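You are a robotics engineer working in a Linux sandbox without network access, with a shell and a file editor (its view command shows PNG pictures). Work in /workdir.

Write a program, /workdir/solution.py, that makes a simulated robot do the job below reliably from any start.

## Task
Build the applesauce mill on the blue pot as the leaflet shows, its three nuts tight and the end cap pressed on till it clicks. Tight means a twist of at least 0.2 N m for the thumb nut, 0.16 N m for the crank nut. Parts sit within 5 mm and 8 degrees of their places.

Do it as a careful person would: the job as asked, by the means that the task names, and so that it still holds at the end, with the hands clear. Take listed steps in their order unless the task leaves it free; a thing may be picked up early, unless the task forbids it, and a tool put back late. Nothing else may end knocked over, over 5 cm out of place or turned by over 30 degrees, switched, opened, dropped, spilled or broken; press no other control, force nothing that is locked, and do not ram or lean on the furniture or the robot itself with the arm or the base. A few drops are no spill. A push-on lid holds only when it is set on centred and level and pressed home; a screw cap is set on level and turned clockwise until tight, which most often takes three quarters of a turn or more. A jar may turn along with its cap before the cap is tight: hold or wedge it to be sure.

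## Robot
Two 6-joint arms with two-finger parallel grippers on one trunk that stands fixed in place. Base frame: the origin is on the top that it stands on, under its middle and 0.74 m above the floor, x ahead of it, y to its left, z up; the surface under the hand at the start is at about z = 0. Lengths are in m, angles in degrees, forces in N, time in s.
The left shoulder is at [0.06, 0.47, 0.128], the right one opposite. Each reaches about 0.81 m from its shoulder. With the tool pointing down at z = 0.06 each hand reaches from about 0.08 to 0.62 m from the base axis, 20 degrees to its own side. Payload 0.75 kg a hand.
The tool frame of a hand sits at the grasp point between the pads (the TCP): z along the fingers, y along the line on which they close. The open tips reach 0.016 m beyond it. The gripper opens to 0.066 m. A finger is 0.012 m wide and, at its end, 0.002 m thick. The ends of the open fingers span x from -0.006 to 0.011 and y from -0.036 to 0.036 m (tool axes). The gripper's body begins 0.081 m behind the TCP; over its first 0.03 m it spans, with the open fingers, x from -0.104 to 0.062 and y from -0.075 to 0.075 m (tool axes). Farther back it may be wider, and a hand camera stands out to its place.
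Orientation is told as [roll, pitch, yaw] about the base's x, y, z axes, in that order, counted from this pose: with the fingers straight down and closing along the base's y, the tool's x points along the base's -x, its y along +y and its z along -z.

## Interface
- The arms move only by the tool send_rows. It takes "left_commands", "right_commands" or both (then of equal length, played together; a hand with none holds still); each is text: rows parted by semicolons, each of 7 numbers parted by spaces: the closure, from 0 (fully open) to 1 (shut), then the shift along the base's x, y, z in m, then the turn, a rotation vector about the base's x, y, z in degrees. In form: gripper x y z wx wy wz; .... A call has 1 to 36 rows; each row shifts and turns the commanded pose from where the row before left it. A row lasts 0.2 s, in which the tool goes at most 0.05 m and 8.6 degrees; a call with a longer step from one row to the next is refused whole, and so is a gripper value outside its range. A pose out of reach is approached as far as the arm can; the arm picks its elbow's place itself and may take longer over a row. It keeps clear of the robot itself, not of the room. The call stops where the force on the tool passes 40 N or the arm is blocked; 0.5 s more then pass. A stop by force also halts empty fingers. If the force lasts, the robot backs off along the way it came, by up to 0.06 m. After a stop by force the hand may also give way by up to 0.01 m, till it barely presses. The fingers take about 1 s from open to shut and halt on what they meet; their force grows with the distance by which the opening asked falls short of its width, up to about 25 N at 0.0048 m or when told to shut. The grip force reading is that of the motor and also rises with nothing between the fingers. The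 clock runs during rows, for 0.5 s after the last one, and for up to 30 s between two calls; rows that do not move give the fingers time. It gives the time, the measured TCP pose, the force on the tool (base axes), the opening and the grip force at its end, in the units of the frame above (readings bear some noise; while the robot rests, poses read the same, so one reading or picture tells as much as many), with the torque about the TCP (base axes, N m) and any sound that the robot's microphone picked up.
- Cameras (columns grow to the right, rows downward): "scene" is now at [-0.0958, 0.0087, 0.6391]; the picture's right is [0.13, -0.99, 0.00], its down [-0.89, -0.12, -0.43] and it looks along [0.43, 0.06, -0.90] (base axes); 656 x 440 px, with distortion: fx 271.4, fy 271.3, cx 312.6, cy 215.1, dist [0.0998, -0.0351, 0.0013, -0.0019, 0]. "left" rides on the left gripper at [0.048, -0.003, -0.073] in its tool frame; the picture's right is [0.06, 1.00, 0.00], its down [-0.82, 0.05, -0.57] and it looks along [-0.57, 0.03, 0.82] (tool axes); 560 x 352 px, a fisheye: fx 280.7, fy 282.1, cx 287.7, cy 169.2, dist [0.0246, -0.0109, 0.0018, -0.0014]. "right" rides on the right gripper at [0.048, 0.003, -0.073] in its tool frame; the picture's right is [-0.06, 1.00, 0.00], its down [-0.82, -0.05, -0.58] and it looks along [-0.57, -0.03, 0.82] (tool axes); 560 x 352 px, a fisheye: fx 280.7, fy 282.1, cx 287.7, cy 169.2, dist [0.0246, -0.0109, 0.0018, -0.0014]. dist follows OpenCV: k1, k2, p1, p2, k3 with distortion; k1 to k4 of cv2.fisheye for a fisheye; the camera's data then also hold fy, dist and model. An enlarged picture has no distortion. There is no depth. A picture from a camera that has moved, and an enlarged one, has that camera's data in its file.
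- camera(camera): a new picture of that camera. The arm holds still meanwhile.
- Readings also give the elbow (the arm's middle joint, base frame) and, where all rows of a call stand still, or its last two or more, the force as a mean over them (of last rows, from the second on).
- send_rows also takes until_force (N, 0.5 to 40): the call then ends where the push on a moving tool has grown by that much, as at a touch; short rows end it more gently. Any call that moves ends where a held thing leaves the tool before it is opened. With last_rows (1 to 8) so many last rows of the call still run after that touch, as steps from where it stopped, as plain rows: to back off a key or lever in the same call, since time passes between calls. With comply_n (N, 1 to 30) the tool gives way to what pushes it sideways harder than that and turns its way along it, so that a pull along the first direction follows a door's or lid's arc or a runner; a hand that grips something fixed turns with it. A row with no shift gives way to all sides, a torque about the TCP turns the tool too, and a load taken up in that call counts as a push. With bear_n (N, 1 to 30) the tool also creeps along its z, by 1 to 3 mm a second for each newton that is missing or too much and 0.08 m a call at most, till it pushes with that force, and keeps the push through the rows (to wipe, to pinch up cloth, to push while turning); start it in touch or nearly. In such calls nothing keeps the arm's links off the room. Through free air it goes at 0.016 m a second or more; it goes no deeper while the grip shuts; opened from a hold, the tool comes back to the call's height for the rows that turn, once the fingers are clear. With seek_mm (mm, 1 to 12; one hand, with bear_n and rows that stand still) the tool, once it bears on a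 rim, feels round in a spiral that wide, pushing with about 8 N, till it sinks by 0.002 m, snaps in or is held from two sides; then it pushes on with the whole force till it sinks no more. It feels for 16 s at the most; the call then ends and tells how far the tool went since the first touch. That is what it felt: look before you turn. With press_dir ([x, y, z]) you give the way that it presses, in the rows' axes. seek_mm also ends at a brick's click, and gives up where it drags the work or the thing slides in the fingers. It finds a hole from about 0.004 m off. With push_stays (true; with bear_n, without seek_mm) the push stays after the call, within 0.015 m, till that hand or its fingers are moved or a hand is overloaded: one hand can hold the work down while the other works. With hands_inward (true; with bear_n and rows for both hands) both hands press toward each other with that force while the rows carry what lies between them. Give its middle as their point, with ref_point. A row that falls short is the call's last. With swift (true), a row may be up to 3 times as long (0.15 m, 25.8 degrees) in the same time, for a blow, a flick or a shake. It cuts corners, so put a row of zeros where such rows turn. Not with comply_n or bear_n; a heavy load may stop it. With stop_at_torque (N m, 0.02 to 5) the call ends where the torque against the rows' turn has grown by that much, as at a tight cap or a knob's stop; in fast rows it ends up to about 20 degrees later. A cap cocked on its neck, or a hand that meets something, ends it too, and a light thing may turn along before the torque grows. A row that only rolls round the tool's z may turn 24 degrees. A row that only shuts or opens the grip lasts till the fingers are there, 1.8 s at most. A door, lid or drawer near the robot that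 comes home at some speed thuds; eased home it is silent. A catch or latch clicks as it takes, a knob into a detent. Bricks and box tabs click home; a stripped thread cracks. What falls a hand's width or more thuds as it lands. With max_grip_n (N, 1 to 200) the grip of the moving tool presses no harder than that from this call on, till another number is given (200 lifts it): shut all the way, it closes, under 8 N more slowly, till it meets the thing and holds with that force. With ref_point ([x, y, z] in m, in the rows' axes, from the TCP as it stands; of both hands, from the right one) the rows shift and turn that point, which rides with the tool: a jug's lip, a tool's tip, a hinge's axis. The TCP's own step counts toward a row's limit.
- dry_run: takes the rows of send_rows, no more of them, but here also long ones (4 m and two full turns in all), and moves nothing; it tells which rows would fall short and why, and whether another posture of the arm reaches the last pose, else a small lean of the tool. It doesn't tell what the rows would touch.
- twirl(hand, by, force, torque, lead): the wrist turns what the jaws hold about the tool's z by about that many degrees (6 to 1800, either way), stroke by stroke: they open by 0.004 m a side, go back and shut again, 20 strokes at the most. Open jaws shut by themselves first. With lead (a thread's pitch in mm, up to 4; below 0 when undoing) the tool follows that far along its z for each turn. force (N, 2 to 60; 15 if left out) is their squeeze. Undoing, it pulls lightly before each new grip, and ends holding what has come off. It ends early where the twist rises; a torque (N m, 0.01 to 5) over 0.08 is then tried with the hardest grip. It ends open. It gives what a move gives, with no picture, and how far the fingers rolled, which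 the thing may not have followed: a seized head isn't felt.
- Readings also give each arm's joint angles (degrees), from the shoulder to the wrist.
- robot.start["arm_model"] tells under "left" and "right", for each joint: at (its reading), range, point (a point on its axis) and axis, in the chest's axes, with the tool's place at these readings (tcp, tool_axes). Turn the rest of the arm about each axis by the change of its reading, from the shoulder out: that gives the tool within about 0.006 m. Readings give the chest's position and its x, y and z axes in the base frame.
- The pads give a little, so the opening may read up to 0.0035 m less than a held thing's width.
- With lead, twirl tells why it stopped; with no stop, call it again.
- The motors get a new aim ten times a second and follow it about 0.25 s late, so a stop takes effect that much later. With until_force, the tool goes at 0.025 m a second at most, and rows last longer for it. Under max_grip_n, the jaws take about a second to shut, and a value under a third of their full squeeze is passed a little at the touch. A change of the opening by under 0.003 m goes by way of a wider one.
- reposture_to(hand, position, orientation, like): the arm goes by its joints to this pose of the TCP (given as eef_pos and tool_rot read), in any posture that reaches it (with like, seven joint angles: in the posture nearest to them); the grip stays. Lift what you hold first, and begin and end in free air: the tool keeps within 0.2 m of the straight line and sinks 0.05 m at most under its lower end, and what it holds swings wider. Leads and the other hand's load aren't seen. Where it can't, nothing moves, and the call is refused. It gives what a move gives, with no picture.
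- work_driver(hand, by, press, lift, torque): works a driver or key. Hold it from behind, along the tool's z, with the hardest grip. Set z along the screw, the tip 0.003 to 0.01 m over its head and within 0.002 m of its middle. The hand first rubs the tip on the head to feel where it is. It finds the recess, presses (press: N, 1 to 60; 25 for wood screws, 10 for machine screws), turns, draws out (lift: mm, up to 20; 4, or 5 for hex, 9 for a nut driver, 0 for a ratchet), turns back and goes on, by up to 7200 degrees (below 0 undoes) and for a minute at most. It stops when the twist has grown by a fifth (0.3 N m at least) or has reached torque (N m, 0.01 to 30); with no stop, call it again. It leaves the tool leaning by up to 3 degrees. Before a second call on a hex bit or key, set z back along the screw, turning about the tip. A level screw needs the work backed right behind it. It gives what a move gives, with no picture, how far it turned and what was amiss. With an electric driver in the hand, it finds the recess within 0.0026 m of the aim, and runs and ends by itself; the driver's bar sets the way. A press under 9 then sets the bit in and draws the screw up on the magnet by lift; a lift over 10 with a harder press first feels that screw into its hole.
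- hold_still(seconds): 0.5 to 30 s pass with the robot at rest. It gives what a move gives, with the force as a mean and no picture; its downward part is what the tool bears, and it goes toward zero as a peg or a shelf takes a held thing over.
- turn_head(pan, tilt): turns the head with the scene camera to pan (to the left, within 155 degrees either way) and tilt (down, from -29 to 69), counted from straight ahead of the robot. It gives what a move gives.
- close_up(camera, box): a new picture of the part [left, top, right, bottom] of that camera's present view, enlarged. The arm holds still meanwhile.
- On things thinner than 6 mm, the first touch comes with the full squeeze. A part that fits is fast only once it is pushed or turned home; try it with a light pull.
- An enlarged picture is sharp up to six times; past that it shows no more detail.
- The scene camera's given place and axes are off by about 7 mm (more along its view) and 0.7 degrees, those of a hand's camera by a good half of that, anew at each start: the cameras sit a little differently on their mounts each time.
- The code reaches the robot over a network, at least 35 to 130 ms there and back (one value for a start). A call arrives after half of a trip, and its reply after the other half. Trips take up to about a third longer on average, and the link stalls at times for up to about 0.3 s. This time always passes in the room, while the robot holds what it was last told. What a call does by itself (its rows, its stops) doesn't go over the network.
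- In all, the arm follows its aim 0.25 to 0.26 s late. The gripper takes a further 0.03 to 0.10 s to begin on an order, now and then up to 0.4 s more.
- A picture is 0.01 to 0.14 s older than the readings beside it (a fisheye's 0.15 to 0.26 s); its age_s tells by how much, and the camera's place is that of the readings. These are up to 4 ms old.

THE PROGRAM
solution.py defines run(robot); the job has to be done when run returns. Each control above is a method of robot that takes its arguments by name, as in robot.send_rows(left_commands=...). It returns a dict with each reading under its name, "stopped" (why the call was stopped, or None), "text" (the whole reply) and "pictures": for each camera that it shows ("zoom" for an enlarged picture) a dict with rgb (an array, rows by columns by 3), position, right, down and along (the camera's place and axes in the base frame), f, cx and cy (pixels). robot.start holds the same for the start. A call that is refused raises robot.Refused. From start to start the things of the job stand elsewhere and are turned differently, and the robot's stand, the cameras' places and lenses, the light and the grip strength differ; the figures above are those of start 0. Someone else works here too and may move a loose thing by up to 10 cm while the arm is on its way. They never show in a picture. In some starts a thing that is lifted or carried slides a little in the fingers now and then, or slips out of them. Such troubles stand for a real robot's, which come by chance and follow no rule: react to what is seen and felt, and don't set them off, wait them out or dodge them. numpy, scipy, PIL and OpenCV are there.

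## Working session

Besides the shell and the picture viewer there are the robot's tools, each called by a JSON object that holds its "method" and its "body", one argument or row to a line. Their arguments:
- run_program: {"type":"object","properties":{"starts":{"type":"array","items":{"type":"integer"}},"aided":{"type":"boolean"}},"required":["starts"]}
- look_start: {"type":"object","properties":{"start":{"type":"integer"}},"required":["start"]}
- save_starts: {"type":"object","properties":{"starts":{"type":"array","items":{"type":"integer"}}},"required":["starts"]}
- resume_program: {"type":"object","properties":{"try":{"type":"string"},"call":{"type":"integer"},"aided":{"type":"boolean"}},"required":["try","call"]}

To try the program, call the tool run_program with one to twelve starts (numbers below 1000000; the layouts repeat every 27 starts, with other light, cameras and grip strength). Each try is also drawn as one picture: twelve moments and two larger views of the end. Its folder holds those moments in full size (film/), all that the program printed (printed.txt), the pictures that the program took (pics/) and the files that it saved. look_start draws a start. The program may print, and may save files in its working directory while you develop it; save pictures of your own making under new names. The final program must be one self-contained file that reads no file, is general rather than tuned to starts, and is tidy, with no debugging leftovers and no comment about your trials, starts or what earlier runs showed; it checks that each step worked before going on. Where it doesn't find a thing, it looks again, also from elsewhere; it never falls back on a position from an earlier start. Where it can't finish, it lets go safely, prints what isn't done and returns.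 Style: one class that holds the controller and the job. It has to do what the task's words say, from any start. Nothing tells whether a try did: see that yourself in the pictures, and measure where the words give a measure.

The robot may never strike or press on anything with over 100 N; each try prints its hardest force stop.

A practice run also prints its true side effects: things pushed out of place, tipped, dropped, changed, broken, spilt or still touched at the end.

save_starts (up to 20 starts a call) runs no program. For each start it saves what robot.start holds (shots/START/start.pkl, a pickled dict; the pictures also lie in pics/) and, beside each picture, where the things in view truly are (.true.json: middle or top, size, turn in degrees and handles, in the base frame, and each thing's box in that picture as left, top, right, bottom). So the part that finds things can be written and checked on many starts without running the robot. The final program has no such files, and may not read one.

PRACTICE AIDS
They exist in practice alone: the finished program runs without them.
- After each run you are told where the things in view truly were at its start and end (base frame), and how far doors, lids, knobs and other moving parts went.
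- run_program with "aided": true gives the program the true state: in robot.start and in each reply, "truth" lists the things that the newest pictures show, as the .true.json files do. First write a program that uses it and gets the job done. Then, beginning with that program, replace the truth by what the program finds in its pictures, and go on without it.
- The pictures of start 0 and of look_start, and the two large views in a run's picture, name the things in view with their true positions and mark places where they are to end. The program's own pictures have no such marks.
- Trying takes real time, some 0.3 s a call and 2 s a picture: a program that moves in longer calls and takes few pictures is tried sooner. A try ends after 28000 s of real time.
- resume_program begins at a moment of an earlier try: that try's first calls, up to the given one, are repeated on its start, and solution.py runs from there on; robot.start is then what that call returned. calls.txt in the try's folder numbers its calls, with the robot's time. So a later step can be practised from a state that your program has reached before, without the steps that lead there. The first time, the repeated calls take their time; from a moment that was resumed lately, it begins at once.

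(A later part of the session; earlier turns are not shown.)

```bash
cd /workdir && cat src/20_vision.py src/30_motion.py
```

```text
    # ---- Models as a camera sees them ----

    def shape(self, name):
        if name in self.HANDS:
            return [*finger(1, self.opening[name]), *finger(-1, self.opening[name]), *self.GRIPPER]
        return self.SHAPES[name]

    def things(self):
        return [name for name in self.SHAPES if name in self.local]

    @staticmethod
    def outline(shape, eye, gap):
        """Points on the creases and silhouettes, their tangents, and the same points just off the surface."""
        pieces = []

        def line(a, b, lift):
            count = int(norm(b - a) / gap + 0.7)
            points = a + (np.arange(count)[:, None] + 0.5) / max(count, 1) * (b - a)
            pieces.append((points, np.tile(unit(b - a), (count, 1)), points + lift))

        for kind, corners, extra in shape:
            if kind == 'wire':
                along = np.r_[0, np.cumsum(norm(np.diff(corners, axis=0), axis=1))]
                at = np.arange(gap / 2, along[-1], gap)
                points = np.array([np.interp(at, along, column) for column in corners.T]).T
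                tangents = unit(np.diff(corners, axis=0))[np.searchsorted(along, at) - 1]
                if extra is None:
                    pieces.append((points, tangents, points))
                else:
                    x, radius, depth = extra
                    lower = points - (0, 0, depth)
                    mouth = lower + (eye - lower) * depth / max(eye[2], depth)
                    seen = norm(mouth[:, :2] - (x, 0), axis=1) < radius
                    pieces.append((lower[seen], tangents[seen], mouth[seen]))
            elif kind == 'lathe':
                centre = extra
                sides = np.roll(corners, -1, 0) - corners
                outward = unit(sides)[:, ::-1] * (1, -1)
                view = eye - centre
                for i, (r, z) in enumerate(corners):
                    if r > 0 and outward[i] @ outward[i - 1] < 0.92:
                        a = np.linspace(0, 2 * np.pi, int(np.clip(2 * np.pi * r / gap, 8, 240)), endpoint=False)
                        radial = np.c_[np.cos(a), np.sin(a), 0 * a]
                        points, lift = centre + r * radial + (0, 0, z), 0.15 * MM * unit(outward[i] + outward[i - 1])
                        pieces.append((points, np.cross((0, 0, 1), radial), points + lift[0] * radial + (0, 0, lift[1])))
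                    if outward[i, 0] > 0.3:
                        facing = (r + outward[i, 1] / outward[i, 0] * (z - view[2])) / (norm(view[:2]) + 1e-9)
                        if abs(facing) < 0.95:
                            for a in np.arctan2(view[1], view[0]) + np.arccos(facing) * np.array([1, -1]):
                                plane = np.array([(np.cos(a), np.sin(a), 0), (0, 0, 1)])
                                start = centre + corners[i] @ plane
                                line(start, start + sides[i] @ plane, 0.15 * MM * outward[i] @ plane)
        return [np.vstack(column) for column in zip(*pieces)]

    @staticmethod
    def hidden(shape, points, eye, margin=-0.15 * MM):
        """Which points the shape hides from the eye."""
        result, ray = np.zeros(len(points), bool), eye - points
        with np.errstate(all='ignore'):
            for kind, corners, extra in shape:
                if kind in ('hull', 'screen'):
                    slope = ray @ extra[:, :3].T
                    t = (margin - points @ extra[:, :3].T - extra[:, 3]) / slope
                    result |= np.where(slope < 0, t, 0).max(1, initial=0) < np.where(slope >= 0, t, 1).min(1, initial=1)
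                elif kind == 'lathe':
                    p, (r, z), (dr, dz) = points - extra, corners.T, (np.roll(corners, -1, 0) - corners).T
                    dz = np.where(abs(dz) < 1e-6, 1e-6, dz)
                    u, v = r + (p[:, 2:] - z) * dr / dz, ray[:, 2:] * dr / dz
                    a = (ray * ray)[:, :2].sum(1, keepdims=True) - v * v
                    b = (ray * p)[:, :2].sum(1, keepdims=True) - u * v
                    root = np.sqrt(b * b - a * ((p * p)[:, :2].sum(1, keepdims=True) - u * u))
                    for t in ((root - b) / a, -(root + b) / a):
                        share = (p[:, 2:] + t * ray[:, 2:] - z) / dz
                        result |= ((t > 0) & (t < 1) & (share >= 0) & (share <= 1)).any(1)
        return result

    def in_sight(self, points, camera, but=(), eye=None):
        """Which points of the base frame no known thing and no hand hides from the camera, or from another eye."""
        result, eye = np.ones(len(points), bool), self.where(camera)[:3, 3] if eye is None else eye
        for name in (*self.HANDS, *self.things()):
            if name not in but:
                shape = self.shape(name)[:6] if camera == name + ' camera' else self.shape(name)
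                margin, back = 0.7 * MM if name in self.HANDS else -0.15 * MM, inv(self.where(name))
                result[result] = ~self.hidden(shape, moved(back, points[result]), moved(back, eye), margin)
        return result

    # ---- Pictures ----

    @staticmethod
    def given_pose(picture):
        result = pose(at=picture['position'])
        axes = np.array([picture['right'], picture['down'], picture['along']]).T
        result[:3, :3] = Rotation.from_matrix(axes).as_matrix()
        return result

    @staticmethod
    def project(picture, points):
        """The pixels of points in the camera's frame."""
        flat = points[:, :2] / np.maximum(points[:, 2:], 0.01)
        r2 = (flat * flat).sum(1, keepdims=True) + 1e-18
        if picture.get('model') == 'fisheye':
            angle = np.arctan(np.sqrt(r2))
            flat = flat * angle / np.sqrt(r2) * np.polyval([*picture['dist'][::-1], 1], angle ** 2)
        elif picture.get('model') == 'radial':
            flat = flat * np.polyval([*picture['dist'][1::-1], 1], np.minimum(r2, 2))
        return flat * (picture['f'], picture.get('fy', picture['f'])) + (picture['cx'], picture['cy'])

    @staticmethod
    def inside(picture, pixels):
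        return ((pixels > 3) & (pixels < np.array(picture['rgb'].shape[1::-1]) - 4)).all(-1)

    def take(self, camera, points=None):
        """A new picture, enlarged to the given points of the base frame; None if they are out of view."""
        lens, word = self.lens[camera], camera.split()[0]
        if points is None:
            picture = self.robot.camera(camera=word)['pictures'][word]
        else:
            size = np.array(lens['rgb'].shape[1::-1])
            pixels = self.project(lens, moved(inv(self.where(camera)), points))
            low, high = np.clip(pixels.min(0), 0, size), np.clip(pixels.max(0), 0, size)
            if (high - low).min() < 2:
                return None
            half = np.maximum((high - low) / 2, 32)
            middle = np.clip((low + high) / 2, half, size - half)
            frame = [int(round(v)) for v in (*(middle - half), *(middle + half))]
            picture = self.robot.close_up(camera=word, box=frame)['pictures']['zoom']
        if word in self.HANDS:
            self.track(word, self.given_pose(picture) @ inv(self.given_mount[word]))
        return dict(picture, camera=camera, smooth=cv2.GaussianBlur(picture['rgb'].astype(np.float32), (0, 0), 0.8))

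    @staticmethod
    def edge_field(smooth):
        """The strength of thinned edges, from 0 to 1, and the cosine and sine of twice their normal's angle."""
        level = cv2.blur(smooth, (5, 5)) + 25
        gx, gy = (cv2.Sobel(smooth, -1, i, 1 - i, scale=1 / 8) / level for i in (1, 0))
        cos, sin = (cv2.GaussianBlur(g.mean(2), (0, 0), 0.7) for g in (gx * gx - gy * gy, 2 * gx * gy))
        power = np.hypot(cos, sin) + 1e-12
        return power / (power + 0.015 ** 2) * (power / cv2.dilate(power, np.ones((3, 3)))) ** 2, cos / power, sin / power

    def edge_maps(self, picture, slack):
        """For each of 12 directions, how well an edge within some pixels of slack supports an outline point."""
        if 'edges' not in picture:
            strength, cos, sin = self.edge_field(picture['smooth'])
            picture['edges'] = [(strength * np.clip(cos * np.cos(a) + sin * np.sin(a), 0, 1) ** 3).astype(np.float32)
                                for a in np.arange(12) * np.pi / 6]
        if slack not in picture:
            disc = cv2.getStructuringElement(cv2.MORPH_ELLIPSE, (2 * slack + 1,) * 2)
            maps = np.array([cv2.GaussianBlur(cv2.dilate(e, disc), (0, 0), 0.6 * slack + 0.6) for e in picture['edges']])
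            picture[slack] = maps - 0.5 * maps.mean(0)
        return picture[slack]

    def nearest_edges(self, picture, pixels, normals, reach):
        """For each outline point, the distance along its normal to the likeliest edge, and that edge's strength."""
        at, along = np.arange(-reach - 1, reach + 1.1, 0.5), normals[:, ::-1] * (1, -1)
        lines = [((pixels + o * along)[:, None] + at[:, None] * normals[:, None]).astype(np.float32) for o in (-2, 0, 2)]
        colours = [cv2.remap(picture['smooth'], line, None, cv2.INTER_CUBIC, borderMode=cv2.BORDER_REPLICATE)
                   for line in lines]
        colour = np.mean(colours, 0)
        slope = colour[:, 2:] - colour[:, :-2]
        steep = norm(slope, axis=2)
        before, here, after = steep[:, :-2], steep[:, 1:-1], steep[:, 2:]
        askew = norm(np.diff(colours, axis=0), axis=3).mean(0)[:, 2:-2] / (here + 1e-6)
        contrast = norm(slope / (colour[:, 1:-1] + 25), axis=2)[:, 1:-1]
        peak = (here >= before) & (here > after) & (contrast > 0.01)
        offset = (at[2:-2] + 0.25 * (before - after) / np.minimum(before - 2 * here + after, -1e-9)) * peak
        strength = contrast ** 2 / (contrast ** 2 + 0.035 ** 2) * peak / (1 + askew ** 4)
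        best = np.arange(len(pixels)), (strength * contrast ** 0.3 * np.exp(-2 * (at[2:-2] / reach) ** 2)).argmax(1)
        return offset[best], strength[best] * self.inside(picture, pixels)

    def traced(self, picture, T, points, tangents):
        """An outline's pixels, their normals, the bins of those, and how the pixels move with the pose."""
        pixels = self.project(picture, moved(T, points))
        normals = unit(self.project(picture, moved(T, points + 1e-4 * tangents)) - pixels)[:, ::-1] * (1, -1)
        motion = [(self.project(picture, moved(T @ twist(e), points)) - pixels) / 1e-6 for e in 1e-6 * np.eye(6)]
        return pixels, normals, np.round(bearing(normals.T) / 15).astype(int) % 12, np.stack(motion, 2)

    def visible_outline(self, picture, name, T, border=0):
        camera, eye = picture['camera'], inv(T)[:3, 3]
        points, tangents, lifted = self.outline(self.shape(name), eye, 4 * norm(eye) / picture['f'])
        pixels = self.project(picture, moved(T, points))
        keep = ((pixels > 3 - border) & (pixels < np.array(picture['rgb'].shape[1::-1]) - 4 + border)).all(1)
        if name not in self.HANDS:
            keep[keep] = ~self.hidden(self.shape(name), lifted[keep], eye)
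        keep[keep] = self.in_sight(moved(self.where(camera) @ T, lifted[keep]), camera, but=[name])
        return points[keep], tangents[keep]

    def coarse_fit(self, picture, outline, T, covariance):
        """Slides the outline over the picture, then lets a shrinking cloud of poses find the best one."""
        points, tangents = (column[::len(column) // 300 + 1] for column in outline)
        pixels, normals, bins, motion = self.traced(picture, T, points, tangents)
        height, width = picture['rgb'].shape[:2]
        slide, prior = motion.mean(0), inv(covariance)
        range_2d = slide @ covariance @ slide.T + 2 * np.eye(2)
        gain = covariance @ slide.T @ inv(range_2d)
        across = np.einsum('ij,ijk->ik', normals, motion)
        warp = np.sqrt(abs(np.einsum('ij,jk,ik->i', across, covariance - gain @ slide @ covariance, across).mean()))
        reach, slack = int(min(3.5 * np.sqrt(range_2d.max()), 220)), 1 if warp < 3 else 3
        maps, side = self.edge_maps(picture, slack), 2 * reach + 1
        score = np.zeros((side, side), np.float32)
        for (x, y), direction in zip(np.round(pixels).astype(int) - reach, bins):
            x0, y0, x1, y1 = max(x, 0), max(y, 0), min(x + side, width), min(y + side, height)
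            if x0 < x1 and y0 < y1:
                score[y0 - y:y1 - y, x0 - x:x1 - x] += maps[direction, y0:y1, x0:x1]
        slides = np.stack(np.meshgrid(*[np.arange(side) - reach] * 2), 2).reshape(-1, 2)
        best = gain @ slides[np.argmax(score.ravel() / len(bins) - 0.004 * (slides @ inv(range_2d) * slides).sum(1))]
        cloud = inv(prior + slide.T @ slide / (1 + warp) ** 2)
        for slack in [slack] * 4 + [1] * 3 + [0] * 4:
            steps = self.random.standard_normal((300, 6)) @ np.linalg.cholesky(cloud + 1e-13 * np.eye(6)).T
            pixels, _, bins, _ = self.traced(picture, T @ twist(best), points, tangents)
            x, y = np.round(pixels[:, :, None] + motion @ steps.T).astype(int).transpose(1, 2, 0)
            score = self.edge_maps(picture, slack)[bins, y.clip(0, height - 1), x.clip(0, width - 1)].mean(1)
            elite = steps[np.argsort(0.002 * ((best + steps) @ prior * (best + steps)).sum(1) - score)[:30]]
            best, cloud = best + elite.mean(0), 0.3 * cloud + 0.7 * elite.T @ elite / 30
        return best

    def fit(self, picture, name, T, covariance):
        """Fits a model that is expected at pose T in the camera's frame; None if too little of it is in view."""
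        outline = self.visible_outline(picture, name, T, border=20)
        if len(outline[0]) < 16:
            return None
        step = self.coarse_fit(picture, outline, T, covariance)
        outline = self.visible_outline(picture, name, T @ twist(step))
        if len(outline[0]) < 16:
            return None
        variance = 0.3 ** 2 + (0.12 * MM * picture['f'] / norm(moved(T, outline[0]), axis=1)) ** 2
        for reach in (3, 3, 2, 2, 2):
            pixels, normals, _, motion = self.traced(picture, T @ twist(step), *outline)
            offset, strength = self.nearest_edges(picture, pixels, normals, reach)
            across = np.einsum('ij,ijk->ik', normals, motion)
            weight = strength / (1 + (2 * offset / reach) ** 2) ** 2 * min(1, 30 / len(offset)) / variance
            information = across.T @ (weight[:, None] * across)
            pull = across.T @ (weight * offset) + information @ step
            step = np.linalg.solve(information + inv(covariance), pull)
        support = strength * (abs(offset) < 1.3)
        return dict(pose=T @ twist(step), information=information, pull=pull, quality=support.mean(), pixels=pixels,
                    support=support, surprise=np.sqrt(step @ inv(covariance) @ step))

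    def measure(self, picture, name, roomy=False):
        """Fits a known thing and, if it is there, learns from that. Tells whether it is, or None if it can't be seen."""
        def merit(fit):
            share = fit['support'].sum() / max(len(fit['support']), len(found['support']))
            return share - 0.02 * max(0, fit['surprise'] ** 2 - 4) * bool(self.parent[name])

        camera = picture['camera']
        expected, doubt = self.where(name, camera), self.doubt(name, camera)
        found = self.fit(picture, name, expected, doubt)
        if found is None:
            return None
        if roomy and (found['quality'] < 0.85 or found['surprise'] > 4):
            leeway = self.leeway(name)
            tries = [self.fit(picture, name, expected, doubt + leeway) for _ in range(2)]
            shifted = max(filter(None, tries), key=merit, default=None)
            handicap = np.interp(found['surprise'], (3.5, 4, 5.5, 6), (0.1, 0, -0.04, -1))
            if shifted and shifted['quality'] > 0.5 and merit(shifted) > found['quality'] + handicap:
                self.loosen(name, leeway * max(1, shifted['surprise'] / 2) ** (0 if self.parent[name] else 4))
                found = shifted
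        plain = found['quality'] > 0.8 and len(found['support']) > 100
        there = bool(found['quality'] > 0.42 and found['surprise'] < (10 if plain else 6))
        if there and (roomy or found['surprise'] < np.interp(found['quality'], (0.55, 0.8, 0.81), (2.5, 6, 10))):
            self.learn(name, camera, found['information'], found['pull'])
        return there

    def leeway(self, name):
        """How far a thing may have moved unnoticed, in the fingers or where it stands."""
        if self.parent[name] in self.HANDS:
            pivot = adjoint(inv(self.local[name]) @ shift(*self.PAD))
            return pivot @ spread((4, 0.3, 4), (2, 8, 2)) @ pivot.T
        turn = 8 if name not in self.PARTS or self.PARTS[name].period or self.toppled(name) else 0
        return spread((2, 2, 3), (2, 2, turn)) if self.parent[name] else self.level(name, (6, 6, 0), (0, 0, turn))

    def toppled(self, name):
        return lean(self.where(name)) > 30

    def middle(self, name):
        """The place on the table under a thing's middle."""
        return shift(*moved(self.where(name), self.skins[name].mean(0))[:2])

    def level(self, name, mm, degrees):
        """The covariance of a thing's pose from standard deviations in the base's axes."""
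        axes = adjoint(inv(self.where(name)) @ self.middle(name))
        return axes @ spread(mm, degrees) @ axes.T

    def around(self, name, radius=0.012):
        """Points round a thing, with a margin."""
        points = moved(self.where(name), self.skins[name][::7])
        return (points + radius * np.vstack([np.eye(3), -np.eye(3)])[:, None]).reshape(-1, 3)

    def refind(self, picture, name, frame, changes, leeway, poor=0.54):
        """If a thing fits poorly, tries these changes of a frame that carries it, and keeps one that is clearly better."""
        camera, before, covariance = picture['camera'], self.local[frame], self.cov.copy()

        def evidence(change, level=0.55):
            self.local[frame] = before @ change
            found = self.fit(picture, name, self.where(name, camera), self.doubt(name, camera))
            return (found['support'] - level).sum() if found else 0

        if evidence(np.eye(4), poor) < 0:
            self.loosen(frame, leeway)
            scores = [evidence(change) for change in changes]
            if max(scores) > max(evidence(np.eye(4)), 0) * 1.3 + 10:
                self.local[frame] = before @ changes[np.argmax(scores)]
                return
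        self.local[frame], self.cov = before, covariance

    def regain(self, camera, name):
        """Looks for a part that has slid or swung a long way in the fingers. Tells whether it is still there."""
        picture, pads = self.take(camera, self.around(name, 0.02)), inv(self.local[name]) @ shift(*self.PAD)
        slips = [shift(z=-drop * MM) @ pads @ pose((0, swing, 0)) @ inv(pads)
                 for drop, swing in itertools.product(range(0, 36, 7), range(-30, 31, 15))]
        self.refind(picture, name, name, slips, self.leeway(name) + spread(0, (0, 0, 15 * (name == 'spindle'))))
        return self.measure(picture, name, roomy=True)

    def look(self, camera, name, margin=0.012, landmarks=()):
        """Takes a picture of a thing and measures the landmarks and the thing in it. Tells which of them are there."""
        picture = self.take(camera, self.around(name, margin))
        names, there = [n for n in landmarks if n != name] + [name], {}
        for n in names:
            if picture and n in ('bar', 'crank') and n in self.mill():
                turns = [spin(a - self.PARTS[n].period / 2) for a in range(0, self.PARTS[n].period, 9)]
                self.refind(picture, n, self.parent[n], turns, spread((2, 2, 0), (0, 0, 4)))
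            elif picture and n in ('bar', 'crank') and n == name:
                slides = [shift(x) for x in np.arange(-0.1, 0.101, 0.01)]
                self.refind(picture, n, n, slides, spread((5, 2, 0), (0, 0, 2)), poor=0.75)
            there[n] = picture and self.measure(picture, n, roomy=n in (name, 'crank'))
        if there[name] is False and camera == f'{self.parent[name]} camera':
            there[name] = self.regain(camera, name)
        return there

    # ---- Motion ----

    @staticmethod
    def reading(reply, hand):
        turn = Rotation.from_euler('xyz', reply[hand + '_tool_rot'], degrees=True).as_rotvec(degrees=True)
        return pose(turn, reply[hand + '_eef_pos']) @ pose((0, 180, 0))

    def note(self, reply):
        for hand in self.HANDS:
            self.track(hand, self.reading(reply, hand))
            self.opening[hand], self.joints[hand] = reply[hand + '_opening'], reply[hand + '_joint angles']
        heard = str(reply.get('heard'))
        self.clicked = (self.clicked or 'snap' in heard or 'click' in heard) and 'pop' not in heard
        return reply

    def reset_aim(self, hand):
        """Gives the arm its aim outright, so that it is known exactly; rows only ever change it."""
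        tool = self.links(hand, self.aim[hand])[3]
        turn = Rotation.from_matrix((tool @ self.DOWN)[:3, :3]).as_euler('xyz', degrees=True)
        self.note(self.robot.reposture_to(hand=hand, position=tool[:3, 3].tolist(), orientation=turn.tolist(),
                                          like=self.joints[hand]))

    def slack(self, posture):
        """How far each joint's aim has to lead against gravity, and how much farther till friction lets it follow."""
        reach = np.sin(np.radians(np.cumsum(posture[[1, 2, 4]]))) @ (self.UPPER_ARM, self.FOREARM, self.WRIST / 3)
        return np.array([0, 0.28 - 3.4 * reach, -0.4, 0, 0, 0]), np.array([0.16, 0.25 + 1.6 * reach, 0.4, 0.12, 0.15, 0.1])

    def lead(self, hand):
        """How far each joint's aim is ahead of the joint; beyond the joint's play, this tells of a contact."""
        posture = self.posture(hand, self.read[hand])
        return self.aim[hand] - self.droop[hand] - self.slack(posture)[0] - posture

    def relax(self, hand):
        self.send(hand, [self.aim[hand] - self.lead(hand)], rest=1)

    @staticmethod
    def row(closure, step):
        return ' '.join(f'{v:.5f}' for v in (closure, *step))

    def send(self, hand, aims, rest=2):
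        """Leads the arm's aim through these postures, in rows of a permitted length."""
        steps = []
        for a, b in zip([self.aim[hand], *aims], aims):
            for count in itertools.count(1):
                tools = [self.links(hand, posture)[3] for posture in np.linspace(a, b, count + 1)]
                pieces = [step_between(*pair) for pair in zip(tools, tools[1:])]
                if all(norm(piece[:3]) < 0.045 and norm(piece[3:]) < 8.4 for piece in pieces):
                    break
            steps += pieces
            self.aim[hand] = b
        return self.play(hand, steps + [np.zeros(6)] * rest)

    def roll(self, hand, angle, pace):
        """Turns the last joint alone, clockwise as seen from the wrist. Gives the torque against that."""
        count, axis = int(abs(angle) / pace) + 1, self.links(hand, self.aim[hand])[3][:3, 2]
        self.aim[hand] = self.aim[hand] + (0, 0, 0, 0, 0, angle)
        reply = self.play(hand, [np.r_[0, 0, 0, axis * angle / count]] * count)
        return -self.read[hand][:3, 2] @ reply[hand + '_ft_torque']

    def play(self, hand, steps):
        rows = [self.row(self.closure[hand], step) for step in steps]
        for first in range(0, len(rows), 36):
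            reply = self.note(self.robot.send_rows(**{hand + '_commands': ';'.join(rows[first:first + 36])}))
            if reply['stopped']:
                raise Mishap(f"the {hand} arm was stopped: {reply['stopped']}")
        return reply

    def follow(self, hand, tools, free=True, rest=2):
        """Takes the hand through these true poses, leading each joint by its play. Free moves teach the droop."""
        last, lead, aims = self.posture(hand, self.read[hand]), self.lead(hand), []
        for tool in tools:
            posture = np.minimum(self.posture(hand, self.as_read(hand, tool)), self.JOINT_RANGE[:, 1] + (8, 4, 5, 20, 2, 6))
            sag, play = self.slack(posture)
            lead = np.clip(lead + 4 * (posture - last), -play, play)
            aims.append(posture + self.droop[hand] + sag + lead)
            last = posture
        reply = self.send(hand, aims, rest)
        lead, play = self.lead(hand), self.slack(last)[1]
        if abs(lead).max() > 9:
            raise Mishap(f'the {hand} arm falls short of its goal')
        if free:
            self.droop[hand] += lead - np.clip(lead, -play, play)
        return reply
```

```bash
cd /workdir && cat src/40_plan.py src/50_search.py
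```

```text
    # ---- Planning ----

    @staticmethod
    def skin(shape, gap):
        """Points all over a shape's surface."""
        points = []
        for kind, corners, centre in shape:
            if kind == 'lathe':
                for a, b in zip(corners, np.roll(corners, -1, 0)):
                    for r, z in np.linspace(a, b, int(norm(b - a) / gap) + 2):
                        angles = np.linspace(0, 2 * np.pi, int(2 * np.pi * r / gap) + 6)
                        points.append(centre + np.c_[r * np.cos(angles), r * np.sin(angles), z + 0 * angles])
            elif kind == 'hull':
                for triangle in corners[ConvexHull(corners).simplices]:
                    count = int(norm(np.ptp(triangle, axis=0)) / gap) + 1
                    i, j = np.tril_indices(count + 1)
                    points.append(np.c_[count - i, i - j, j] @ triangle / count)
        points = np.vstack(points)
        return points[np.unique(np.round(points / gap * 1.5), axis=0, return_index=True)[1]]

    def cells(self, points):
        return tuple(np.clip(np.round((points[:, :2] - self.MAP_CORNER) / self.CELL), 0, np.subtract(self.MAP, 1))
                     .astype(int).T)

    def held(self, hand):
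        return [name for name in self.things() if hand in self.chain(name)]

    def load(self, hand):
        """Points on what a hand holds, in its frame."""
        return np.vstack([np.zeros((0, 3)), *[moved(self.where(n, hand), self.skins[n][::5]) for n in self.held(hand)]])

    def relief(self, but=(), hands=()):
        """Height maps of what stands on the table: as it is, and swollen by ever wider margins."""
        heights, but = np.full(self.MAP, -1, np.float32), (*but, *self.held('left'), *self.held('right'))
        points = np.vstack([moved(self.where(name), self.skins[name]) for name in self.things() if name not in but]
                           + [moved(self.where(hand), self.skin(self.shape(hand), 0.005)) for hand in hands])
        np.maximum.at(heights, self.cells(points), points[:, 2].astype(np.float32))
        return np.array([cv2.dilate(heights, cv2.getStructuringElement(cv2.MORPH_ELLIPSE, (2 * n + 1,) * 2))
                         + 0.7 * n * self.CELL for n in (0, 1, 2, 4, 7)])

    def crowding(self, hand, posture, opening, relief, load=None):
        """A cost for how near the arm comes to anything; infinite where it would touch."""
        _, elbow, wrist, tool = self.links(hand, posture)
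        finger = self.finger + (0, opening / 2, 0)
        forearm = np.linspace(elbow[:3, 3], wrist[:3, 3], 25) - (0, 0, 0.04)
        bulk = np.vstack([moved(tool, self.body), forearm])
        points = np.vstack([bulk, *[moved(tool, p) for p in (finger, finger * (1, -1, 1), load) if p is not None]])
        cells = self.cells(points)
        near = (relief[:, cells[0], cells[1]] > points[:, 2]).sum(1)
        if near[0] or bulk[:, 2].min() < 0.008:
            return np.inf
        return near ** 0.3 @ (0, 6, 3, 1, 0.3) + 300 * max(0, (self.unknown[cells] - points[:, 2]).max())

    def strain(self, hand, tool, opening, rise, relief, load=None):
        """A cost for working at a pose and rising from it; infinite where that can't be done."""
        postures = np.array([self.posture(hand, shift(z=z) @ tool) for z in (0, rise)])
        room = self.joint_room(postures - np.degrees(self.errors[hand + ' arm'][:6])).min(0)
        if room.min() < 0:
            return np.inf
        return (np.exp(-room / 6).sum() * 6 + abs(postures[0, [3, 5]]) @ (0.03, 0.02)
                + self.crowding(hand, postures[0], opening, relief, load))

    def tool_at(self, point, azimuth, tilt=0.0, side=0.0):
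        """The tool with its pads at a point; its camera looks toward the azimuth, and its fingers tilt that way."""
        return pose((0, 0, azimuth), point) @ pose((side, 0, 0)) @ pose((0, -tilt, 0)) @ self.DOWN @ shift(*-self.PAD)

    def grasps(self, name, tilts):
        """The ways to hold a part: each with a cost and the tool's pose in the part's frame."""
        for tilt, (rank, z) in itertools.product(tilts, enumerate(self.PARTS[name].pads)):
            cost = (tilt / 15) ** 2 + 2 * rank
            z = MM * max(z, 5 + 0.03 * abs(tilt))
            if name == 'collar':
                for a, way in itertools.product(range(0, 360, 15), (90, -90)):
                    yield cost, spin(a) @ self.tool_at((0.068, 0, z), way, tilt)
            elif name == 'bowl':
                for a, half, way in itertools.product(range(30, 151, 15), (0, 180), (1, -1)):
                    yield cost, spin(a + half) @ self.tool_at((0.0665, 0, z), 90 * way, tilt, 21 * way)
            elif name in ('bar', 'crank'):
                for (order, x), a in itertools.product(enumerate((0, -15, 15) if name == 'bar' else (26, 34)), (0, 180)):
                    yield cost + 4 * bool(order), self.tool_at((x * MM, 0, z), a, tilt)
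                for a in range(0, 360, 30) if name == 'crank' else ():
                    yield cost + 30, self.tool_at((0.06, 0, 0.028), a, tilt)
            else:
                for a in range(0, 360, 15):
                    grasp = self.tool_at((0, 0, z), a, tilt)
                    yield cost, grasp @ shift(self.PAD[0]) if 'nut' in name and not tilt else grasp

    def gap(self, name):
        """The opening with which the fingers go over a part."""
        return (self.PARTS[name].width + (24 if name == 'bowl' else 14)) * MM

    def options(self, hand, name, places, rise, tilts, relief):
        """For each grasp, the cost of the best of these places for the part, and that place."""
        known, result = {}, []
        for cost, grasp in self.grasps(name, tilts):
            strains = []
            for place in places:
                if place[2, 2] < 0.87 and abs(place[2, :3] @ grasp[:3, 1]) > 0.13:
                    strains.append(np.inf)
                    continue
                key = ((place @ grasp).round(4) + 0).tobytes()
                if key not in known:
                    known[key] = self.strain(hand, place @ grasp, self.gap(name), rise, relief)
                strains.append(known[key])
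            result.append((cost + min(strains) + self.random.uniform(0, 3 * self.setbacks), grasp, places[np.argmin(strains)]))
        return result

    def best_move(self, hand, name, starts, ends, rise, tilts):
        """The cheapest way for a hand to take a part from one place to another: cost, hand, grasp and the end."""
        relief = self.relief(but=[name])
        picks = self.options(hand, name, starts, 0.03, tilts, relief)
        puts = self.options(hand, name, ends, rise, tilts, relief) if min(p[0] for p in picks) < np.inf else picks
        for (cost, grasp, start), (more, _, end) in sorted(zip(picks, puts), key=lambda pair: pair[0][0] + pair[1][0]):
            if cost + more == np.inf or self.clears_base(hand, start @ grasp):
                return cost + more, hand, grasp, end
        return np.inf, hand, None, None

    def clears_base(self, hand, tool):
        """Whether the robot lets the hand go to this pose, if that is close to the arm's own base."""
        outward = (tool[:3, 3] - self.shoulder[hand])[:2]
        if norm(outward) > 0.2:
            return True
        read = self.as_read(hand, tool)
        above = self.posture(hand, shift(*0.08 * unit(outward), 0.08) @ read)
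        tools = [self.links(hand, posture)[3] for posture in np.linspace(self.aim[hand], above, 8)]
        tools += [shift(*-0.003 * unit(outward)) @ self.raised(hand, read, read[2, 3] + z) for z in (0.03, 0.015, 0)]
        rows = [self.row(1 - 0.045 / self.WIDEST, step_between(*pair)) for pair in zip(tools, tools[1:])]
        return 'fall short' not in self.robot.dry_run(**{hand + '_commands': ';'.join(rows)})['text']

    def raised(self, hand, tool, height=0.0, inward=0.0):
        """The tool at that height at least, and drawn toward the shoulder by that much.

        It comes nearer still where the reach demands that, and draws away from the arm's own base as it rises.
        """
        rise, outward = max(0, height - tool[2, 3]), (tool[:3, 3] - self.shoulder[hand])[:2]
        result = shift(*unit(outward) * np.clip(0.142 - norm(outward), 0, rise), rise) @ tool
        wrist = result[:3, 3] - self.WRIST * tool[:3, 2] - self.shoulder[hand]
        excess = norm(wrist[:2]) - np.sqrt(max(0.596 ** 2 - wrist[2] ** 2, 0.01))
        return shift(*-unit(wrist[:2]) * max(excess, inward)) @ result

    def route(self, hand, goal):
        """A way up, across and down to a pose, no higher or longer than it takes to clear everything well."""
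        relief, start, load = self.relief(hands=[self.other(hand)]), self.where(hand), self.load(hand)

        def crowding(tool):
            posture = self.posture(hand, tool)
            overreach = np.maximum(-self.joint_room(posture) - 1, 0).sum()
            return self.crowding(hand, posture, self.opening[hand], relief, load) + 5 * overreach

        level = [(z, z, 0, 0, 0.5) for z in np.arange(0.14, 0.35, 0.02)]
        arched = self.random.uniform((0.08, 0.08, 0.14, 0, 0.2), (0.3, 0.3, 0.38, 0.15, 0.8), (150, 5))
        least, best = np.inf, None
        for tried, (first, last, top, inward, share) in enumerate([*level, *arched]):
            a, c = self.posture(hand, self.raised(hand, start, first)), self.posture(hand, self.raised(hand, goal, last))
            b = self.posture(hand, self.raised(hand, self.links(hand, a + share * (c - a))[3], top, inward))
            across = [self.links(hand, posture)[3] for posture in (a, *self.sweep(a, b), *self.sweep(b, c))]
            up, down = self.line(start, across[0], 0.03), self.line(across[-1], goal, 0.025)
            length, worst = 0.3 * len(up + across + down), 0
            for tool in self.random.permutation(across):
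                worst = max(worst, crowding(tool))
                if length + worst >= least:
                    break
            if length + worst < least and all(crowding(tool) < np.inf for tool in up + down[:-1]):
                least, best, clear = length + worst, up + across[1:] + down, worst < 3
            if best is not None and clear and tried >= len(level) - 1:
                break
        if best is None:
            raise Mishap(f'the {hand} hand finds no free way')
        return best

    @staticmethod
    def sweep(a, b):
        return list(np.linspace(a, b, int(abs((b - a) / (4.5, 5, 6, 8, 8, 8)).max()) + 2)[1:])

    @staticmethod
    def line(a, b, length):
        """Poses along the straight way from a to b, in steps of that length at most."""
        step = step_between(a, b)
        count = int(np.ceil(max(norm(step[:3]) / length, norm(step[3:]) / 6) - 0.01))
        return [stepped(a, step * (i + 1) / count) for i in range(count)]

    # ---- Finding things on the table ----

    def miscolour(self, picture, name, T, careful=True):
        """A penalty for how unlike its own colour a thing would look at pose T in the camera's frame."""
        camera, points = picture['camera'], moved(T, self.skins[name][::len(self.skins[name]) // 200 + 1])
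        if careful:
            points = points[self.in_sight(moved(self.where(camera), points), camera, but=[name])]
        pixels = self.project(picture, points)
        x, y = pixels[self.inside(picture, pixels)].astype(int).T
        if len(x) < 10:
            return 1
        if 'level' not in picture:
            picture['level'] = np.log(np.median(picture['rgb'][::8, ::8], (0, 1)) + 8).mean()
        red, green, blue = np.log(np.median(picture['rgb'][y, x], 0) + 8)
        usual, leeway = next(colour for names, colour in self.COLOURS.items() if name in names)
        tint = np.array([(red + green + blue) / 3 - picture['level'], red - green, blue - green])
        return 0.04 * max(0, norm((tint - usual) / leeway) ** 2 - 1)

    def table_view(self, picture, offset=(0, 0, 0)):
        """The homography from a place on the table to the pixel of the point that lies at an offset from it."""
        lens = np.array([(picture['f'], 0, picture['cx']), (0, picture['f'], picture['cy']), (0, 0, 1)])
        return lens @ (inv(self.where(picture['camera'])) @ shift(*offset))[:3, [0, 1, 3]]

    def scan(self, picture, name):
        """Tries the model at all places on the table that an enlarged picture shows; gives the best, with scores."""
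        camera, maps = self.where(picture['camera']), self.edge_maps(picture, 2)
        size = maps.shape[2] // 3, maps.shape[1] // 3
        onto_table = inv(self.table_view(picture)) @ np.diag([3, 3, 1])

        def place(x, y):
            point = onto_table @ (x, y, 1)
            return shift(*point[:2] / point[2])

        scores, stances = [], self.stances(name)
        for stance in stances:
            T = inv(camera) @ place(size[0] / 2, size[1] / 2) @ stance
            eye = inv(T)[:3, 3]
            points, tangents, lifted = self.outline(self.SHAPES[name], eye, np.ptp(self.skins[name], axis=0).max() / 14)
            seen = np.flatnonzero(~self.hidden(self.SHAPES[name], lifted, eye))
            seen = seen[::len(seen) // 70 + 1]
            bins = self.traced(picture, T, points[seen], tangents[seen])[2]
            scores.append(sum(cv2.warpPerspective(maps[b], self.table_view(picture, point) @ onto_table, size, borderValue=0.1,
                                                  flags=cv2.INTER_NEAREST | cv2.WARP_INVERSE_MAP)
                              for b, point in zip(bins, moved(stance, points[seen]))) / len(seen))
        best, which = np.max(scores, 0), np.argmax(scores, 0)
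        peaks = np.argwhere((best == cv2.dilate(best, np.ones((7, 7)))) & (best > 0.15))
        poses = [(best[y, x], place(x, y) @ stances[which[y, x]]) for y, x in sorted(peaks, key=lambda p: -best[tuple(p)])[:40]]
        return [(score - self.miscolour(picture, name, inv(camera) @ T, False), T) for score, T in poses]

    def resting(self, name, angle):
        """A thing on the table, with its middle over the origin and its top leaning toward x by an angle."""
        T = pose((0, abs(angle), 0)) @ spin(90 * np.sign(angle) * (name == 'crank'))
        points = moved(T, self.skins[name])
        return shift(*-points.mean(0)[:2], -points[:, 2].min()) @ T if name in self.TOPPLED else T

    def stances(self, name):
        """The poses in which a thing may rest over the origin. One that has gone astray may have fallen over."""
        turns = {'pot': range(0, 180, 12), 'bowl': range(0, 180, 9), 'paddle': range(0, 180, 12), 'bar': range(0, 180, 5),
                 'crank': range(0, 360, 10), 'holder': range(0, 90, 10), 'spindle': ()}.get(name, [0])
        ways = [(turn, 0) for turn in turns]
        if name in self.origin:
            ways += itertools.product(range(0, 360, {'spindle': 6, 'crank': 10}.get(name, 20)), self.TOPPLED.get(name, ()))
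        return [spin(turn) @ self.resting(name, angle) for turn, angle in ways]

    def vacant(self, name, T):
        """Whether a thing could stand at this pose, on the table and clear of all that is known."""
        points = moved(T, self.skins[name][::5])
        low = [moved(self.where(other), self.skins[other]) for other in self.things() if other != name]
        low = np.vstack([np.zeros((1, 3)), *[p[p[:, 2] < 0.03] for p in low]])
        on_table = (np.clip(points[:, :2], *self.TABLE) == points[:, :2]).all(1).mean() > 0.1
        return on_table and (KDTree(low).query(points, distance_upper_bound=0.004)[0] < 1).mean() < 0.15

    def forget(self, name):
        for other in [other for other in self.things() if name in self.chain(other)]:
            del self.local[other]

    def best_turn(self, picture, name, T):
        """The turn about its own axis with which a thing at pose T in the camera's frame matches the picture best."""
        def score(turn):
            pixels, _, bins, _ = self.traced(picture, T @ turn, *self.visible_outline(picture, name, T @ turn))
            x, y = np.round(pixels).astype(int).T
            return (self.edge_maps(picture, 2)[bins, y, x] - 0.2).sum()

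        return max((spin(a) for a in range(0, 180, 3)), key=score)

    def claim(self, camera, name, guess):
        """Looks closely at a guess. If the thing is there, it is known from now on."""
        def attempt(T):
            turn = {'leaflet': 1.5, 'other leaflet': 1.5}.get(name, 7 if len(self.stances(name)) > 1 else 0)
            self.local[name] = T
            self.add_frame(name, None, T, self.level(name, (4, 4, 0.2), (0.3, 0.3, turn)) + spread(1, 3) * self.toppled(name))
            return self.fit(picture, name, self.where(name, camera), self.doubt(name, camera))

        def merit(T):
            fit = attempt(T)
            return fit['quality'] - 0.05 * self.toppled(name) if fit else 0

        self.add_frame(name, None, guess, spread(0, 0))
        picture = self.take(camera, self.around(name, 0.025))
        found = picture and attempt(guess)
        if found and name in ('pot', 'bowl', 'paddle'):
            found = attempt(guess @ self.best_turn(picture, name, found['pose']))
        elif found and name in ('crank', 'spindle'):
            about_turn = pose((0, 0, 180), (0.06, 0, 0)) if name == 'crank' else pose((180, 0, 0), (0, 0, 0.109))
            found = attempt(max(guess, guess @ about_turn, key=merit))
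        elif found and name in self.origin and name in self.TOPPLED:
            found = attempt(max([self.middle(name) @ stance for stance in self.stances(name)], key=merit))
        if not (found and found['quality'] - self.miscolour(picture, name, found['pose']) > 0.5
                and self.vacant(name, self.where(camera) @ found['pose'])):
            self.forget(name)
            return False
        self.loosen(name, self.level(name, (30, 30, 0), 0) + spread(3, 1) * ('leaflet' in name))
        self.learn(name, camera, found['information'], found['pull'])
        if name == 'holder' and 'spindle' not in self.local:
            self.add_frame('spindle', name, shift(z=0.005), spread((0.4, 0.4, 0.2), (0.7, 0.7, 5)))
        return True

    def search(self, pictures, names):
        """Finds those of the things that are not known yet and that the pictures show."""
        camera = pictures[0]['camera']
        for name in [name for name in names if name not in self.local]:
            guesses = [guess for picture in pictures for guess in self.scan(picture, name) if guess[0] > 0.24]
            tried = []
            for _, T in sorted(guesses, key=lambda g: (sum(norm(g[1][:2, 3] - p) < 0.015 for p in self.misses), -g[0])):
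                if len(tried) == 3 + self.setbacks:
                    break
                points = moved(T, self.skins[name][::len(self.skins[name]) // 60 + 1])
                if (all(norm(points.mean(0) - middle) > 0.012 for middle in tried)
                        and self.in_sight(points, camera).mean() > 0.25 and self.vacant(name, T)):
                    tried.append(points.mean(0))
                    if self.claim(camera, name, T):
                        break

    def table_tiles(self):
        corners = itertools.product(((-0.02, 0.33), (0.27, 0.75)), ((0.17, 0.62), (-0.19, 0.24), (-0.56, -0.12)))
        return [self.take('scene camera', list(itertools.product(x, y, [0]))) for x, y in corners]

    def chart_clutter(self, tiles):
        """Sharp edges on the table that no known thing explains are other people's things, of unknown height."""
        cell = np.array([(0, self.CELL, self.MAP_CORNER[0]), (self.CELL, 0, self.MAP_CORNER[1]), (0, 0, 1)])
        edges = np.zeros(self.MAP, np.float32)
        for tile in tiles:
            tint = np.log(tile['smooth'] + 25)
            steps = norm(cv2.morphologyEx(tint, cv2.MORPH_GRADIENT, np.ones((4, 4))), axis=2)
            edges = np.maximum(edges, cv2.warpPerspective(cv2.dilate(steps, np.ones((3, 3))), self.table_view(tile) @ cell,
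                                                          self.MAP[::-1], flags=cv2.WARP_INVERSE_MAP))
        places = np.indices(self.MAP).reshape(2, -1).T * self.CELL + self.MAP_CORNER
        clutter = (edges > 0.3).ravel()
        for offset in 0.011 * np.array([(0, 0), (1, 1), (1, -1), (-1, 1), (-1, -1), (1, 0), (-1, 0), (0, 1), (0, -1)]):
            clutter[clutter] = self.in_sight(np.pad(places[clutter] + offset, ((0, 0), (0, 1))), 'scene camera')
        clutter = cv2.morphologyEx(clutter.reshape(self.MAP).astype(np.float32), cv2.MORPH_CLOSE, np.ones((9, 9)))
        self.unknown = 0.065 * cv2.dilate(cv2.medianBlur(clutter, 5), np.ones((5, 5)))
        # Behind the hindmost thing there may be a wall, and the robot keeps its arms well off its mast.
        self.unknown[np.flatnonzero((self.relief()[0] >= 0).any(1))[-1]:] = 0.4
        self.unknown[(norm(places - (-0.02, 0), axis=1) < 0.07).reshape(self.MAP)] = 0.3

    def viewpoint(self, places, hope):
        """The hand and the pose from which most of the hopeful places can be seen, and which of them those are."""
        relief, views = self.relief(), []
        for place in self.random.choice(places, 150, p=hope / hope.sum()):
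            hand, tilt = self.HANDS[self.random.integers(2)], self.random.uniform(-10, 25)
            tool = self.tool_at(place, bearing(place - self.shoulder[hand]) + self.random.uniform(-100, 100), tilt)
            tool = tool @ shift(0.03, 0, -self.random.uniform(0.15, 0.28))
            strain = self.strain(hand, tool, self.WIDEST, 0, relief)
            if strain < 12:
                camera = tool @ self.local[hand + ' camera']
                x, y, z = moved(inv(camera), places).T
                seen = (abs(x) < 0.7 * z) & (-0.6 * z < y) & (y < -0.05 * z)
                seen[seen] = self.in_sight(places[seen], None, self.HANDS, camera[:3, 3])
                views.append((hope @ seen / (1 + strain / 30), hand, tool, seen))
        if not views:
            raise Mishap('no hand can look at the table')
        return max(views, key=lambda view: view[0])[1:]

    def hunt(self, names, looks):
        """Looks for missing things with the hands' cameras, first where the scene camera can't see or a thing was last."""
        (x0, y0), (x1, y1) = self.TABLE
        places = np.mgrid[x0 + 0.03:x1 - 0.02:0.015, y0 + 0.05:y1 - 0.02:0.015, 0.003:0.004].reshape(3, -1).T
        places = places[self.relief()[1][self.cells(places)] < 0]
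        hope = np.where(self.in_sight(places, 'scene camera'), 0.03, 1)
        for name in set(names) & set(self.origin):
            hope[norm((places - self.origin[name][:3, 3])[:, :2], axis=1) < 0.13] *= 40
        for _ in range(looks):
            if all(name in self.local for name in names):
                break
            hand, tool, seen = self.viewpoint(places, hope)
            hope[seen] *= 0.02
            self.use(hand)
            self.open_to(hand, self.WIDEST)
            self.travel(hand, tool)
            camera = self.where(hand + ' camera')
            self.search([self.take(hand + ' camera', moved(camera, [(x - 0.36, -0.65, 1), (x + 0.36, 0.1, 1)]))
                         for x in (-0.5, 0, 0.5)], names)

    def lose(self, name):
        """Notes that a thing is not where it was believed to be."""
        name = 'holder' if self.parent[name] == 'holder' else name
        self.origin[name] = self.where(name)
        self.misses.append(self.origin[name][:2, 3])
        self.forget(name)

    def review(self):
        """Looks whether the things on the table still stand where they were, and finds those that were moved."""
        tiles, camera = self.table_tiles(), 'scene camera'
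        loose = [name for name in self.SOUGHT[2:] if name in self.local and not self.parent[name]]
        for name in [name for name in loose if name != 'pot' or self.mill() == ['pot']]:
            fits = [self.fit(tile, name, self.where(name, camera), self.doubt(name, camera)) for tile in tiles]
            if max((fit['quality'] for fit in fits if fit), default=1) < 0.45:
                before = dict(self.local), self.cov.copy()
                self.forget(name)
                self.search(tiles, [name])
                if name not in self.local:
                    self.local, self.cov = before

    def locate(self, name):
        """Finds a missing thing: near where it was last, anywhere on the table, or at last from close by."""
        if name == 'spindle':
            self.forget('holder')
            self.locate('holder')
            if name not in self.origin or self.look('scene camera', name, 0.03)[name] is not False:
                return
            self.forget(name)
        self.park_both()
        if name in self.origin:
            corners = np.array(list(itertools.product((-0.13, 0.13), (-0.13, 0.13), [0])))
            picture = self.take('scene camera', corners + self.origin[name][:3, 3] * (1, 1, 0))
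            if picture:
                self.search([picture], [name])
        if name not in self.local:
            self.search(self.table_tiles(), [name])
        self.hunt([name], 12)
        if name not in self.local:
            raise Mishap(f'the {name} is nowhere to be seen')

    def survey(self):
        """Gets the arms out of the way and finds all that is on the table."""
        for hand in self.HANDS:
            self.reset_aim(hand)
            self.learn_mount(hand)
            self.park(hand)
        self.note(self.robot.turn_head(pan=0, tilt=57))
        self.add_frame('scene camera', None, self.given_pose(self.take('scene camera')), spread((6, 6, 10), 0.7))
        self.search([self.take('scene camera', [(0.7, 2, 0.6), (0, -2, 0)])], self.SOUGHT[:2])
        tiles = self.table_tiles()
        self.search(tiles, self.SOUGHT[2:])
        self.hunt(self.SOUGHT[2:], 8)
        self.chart_clutter(tiles)
```

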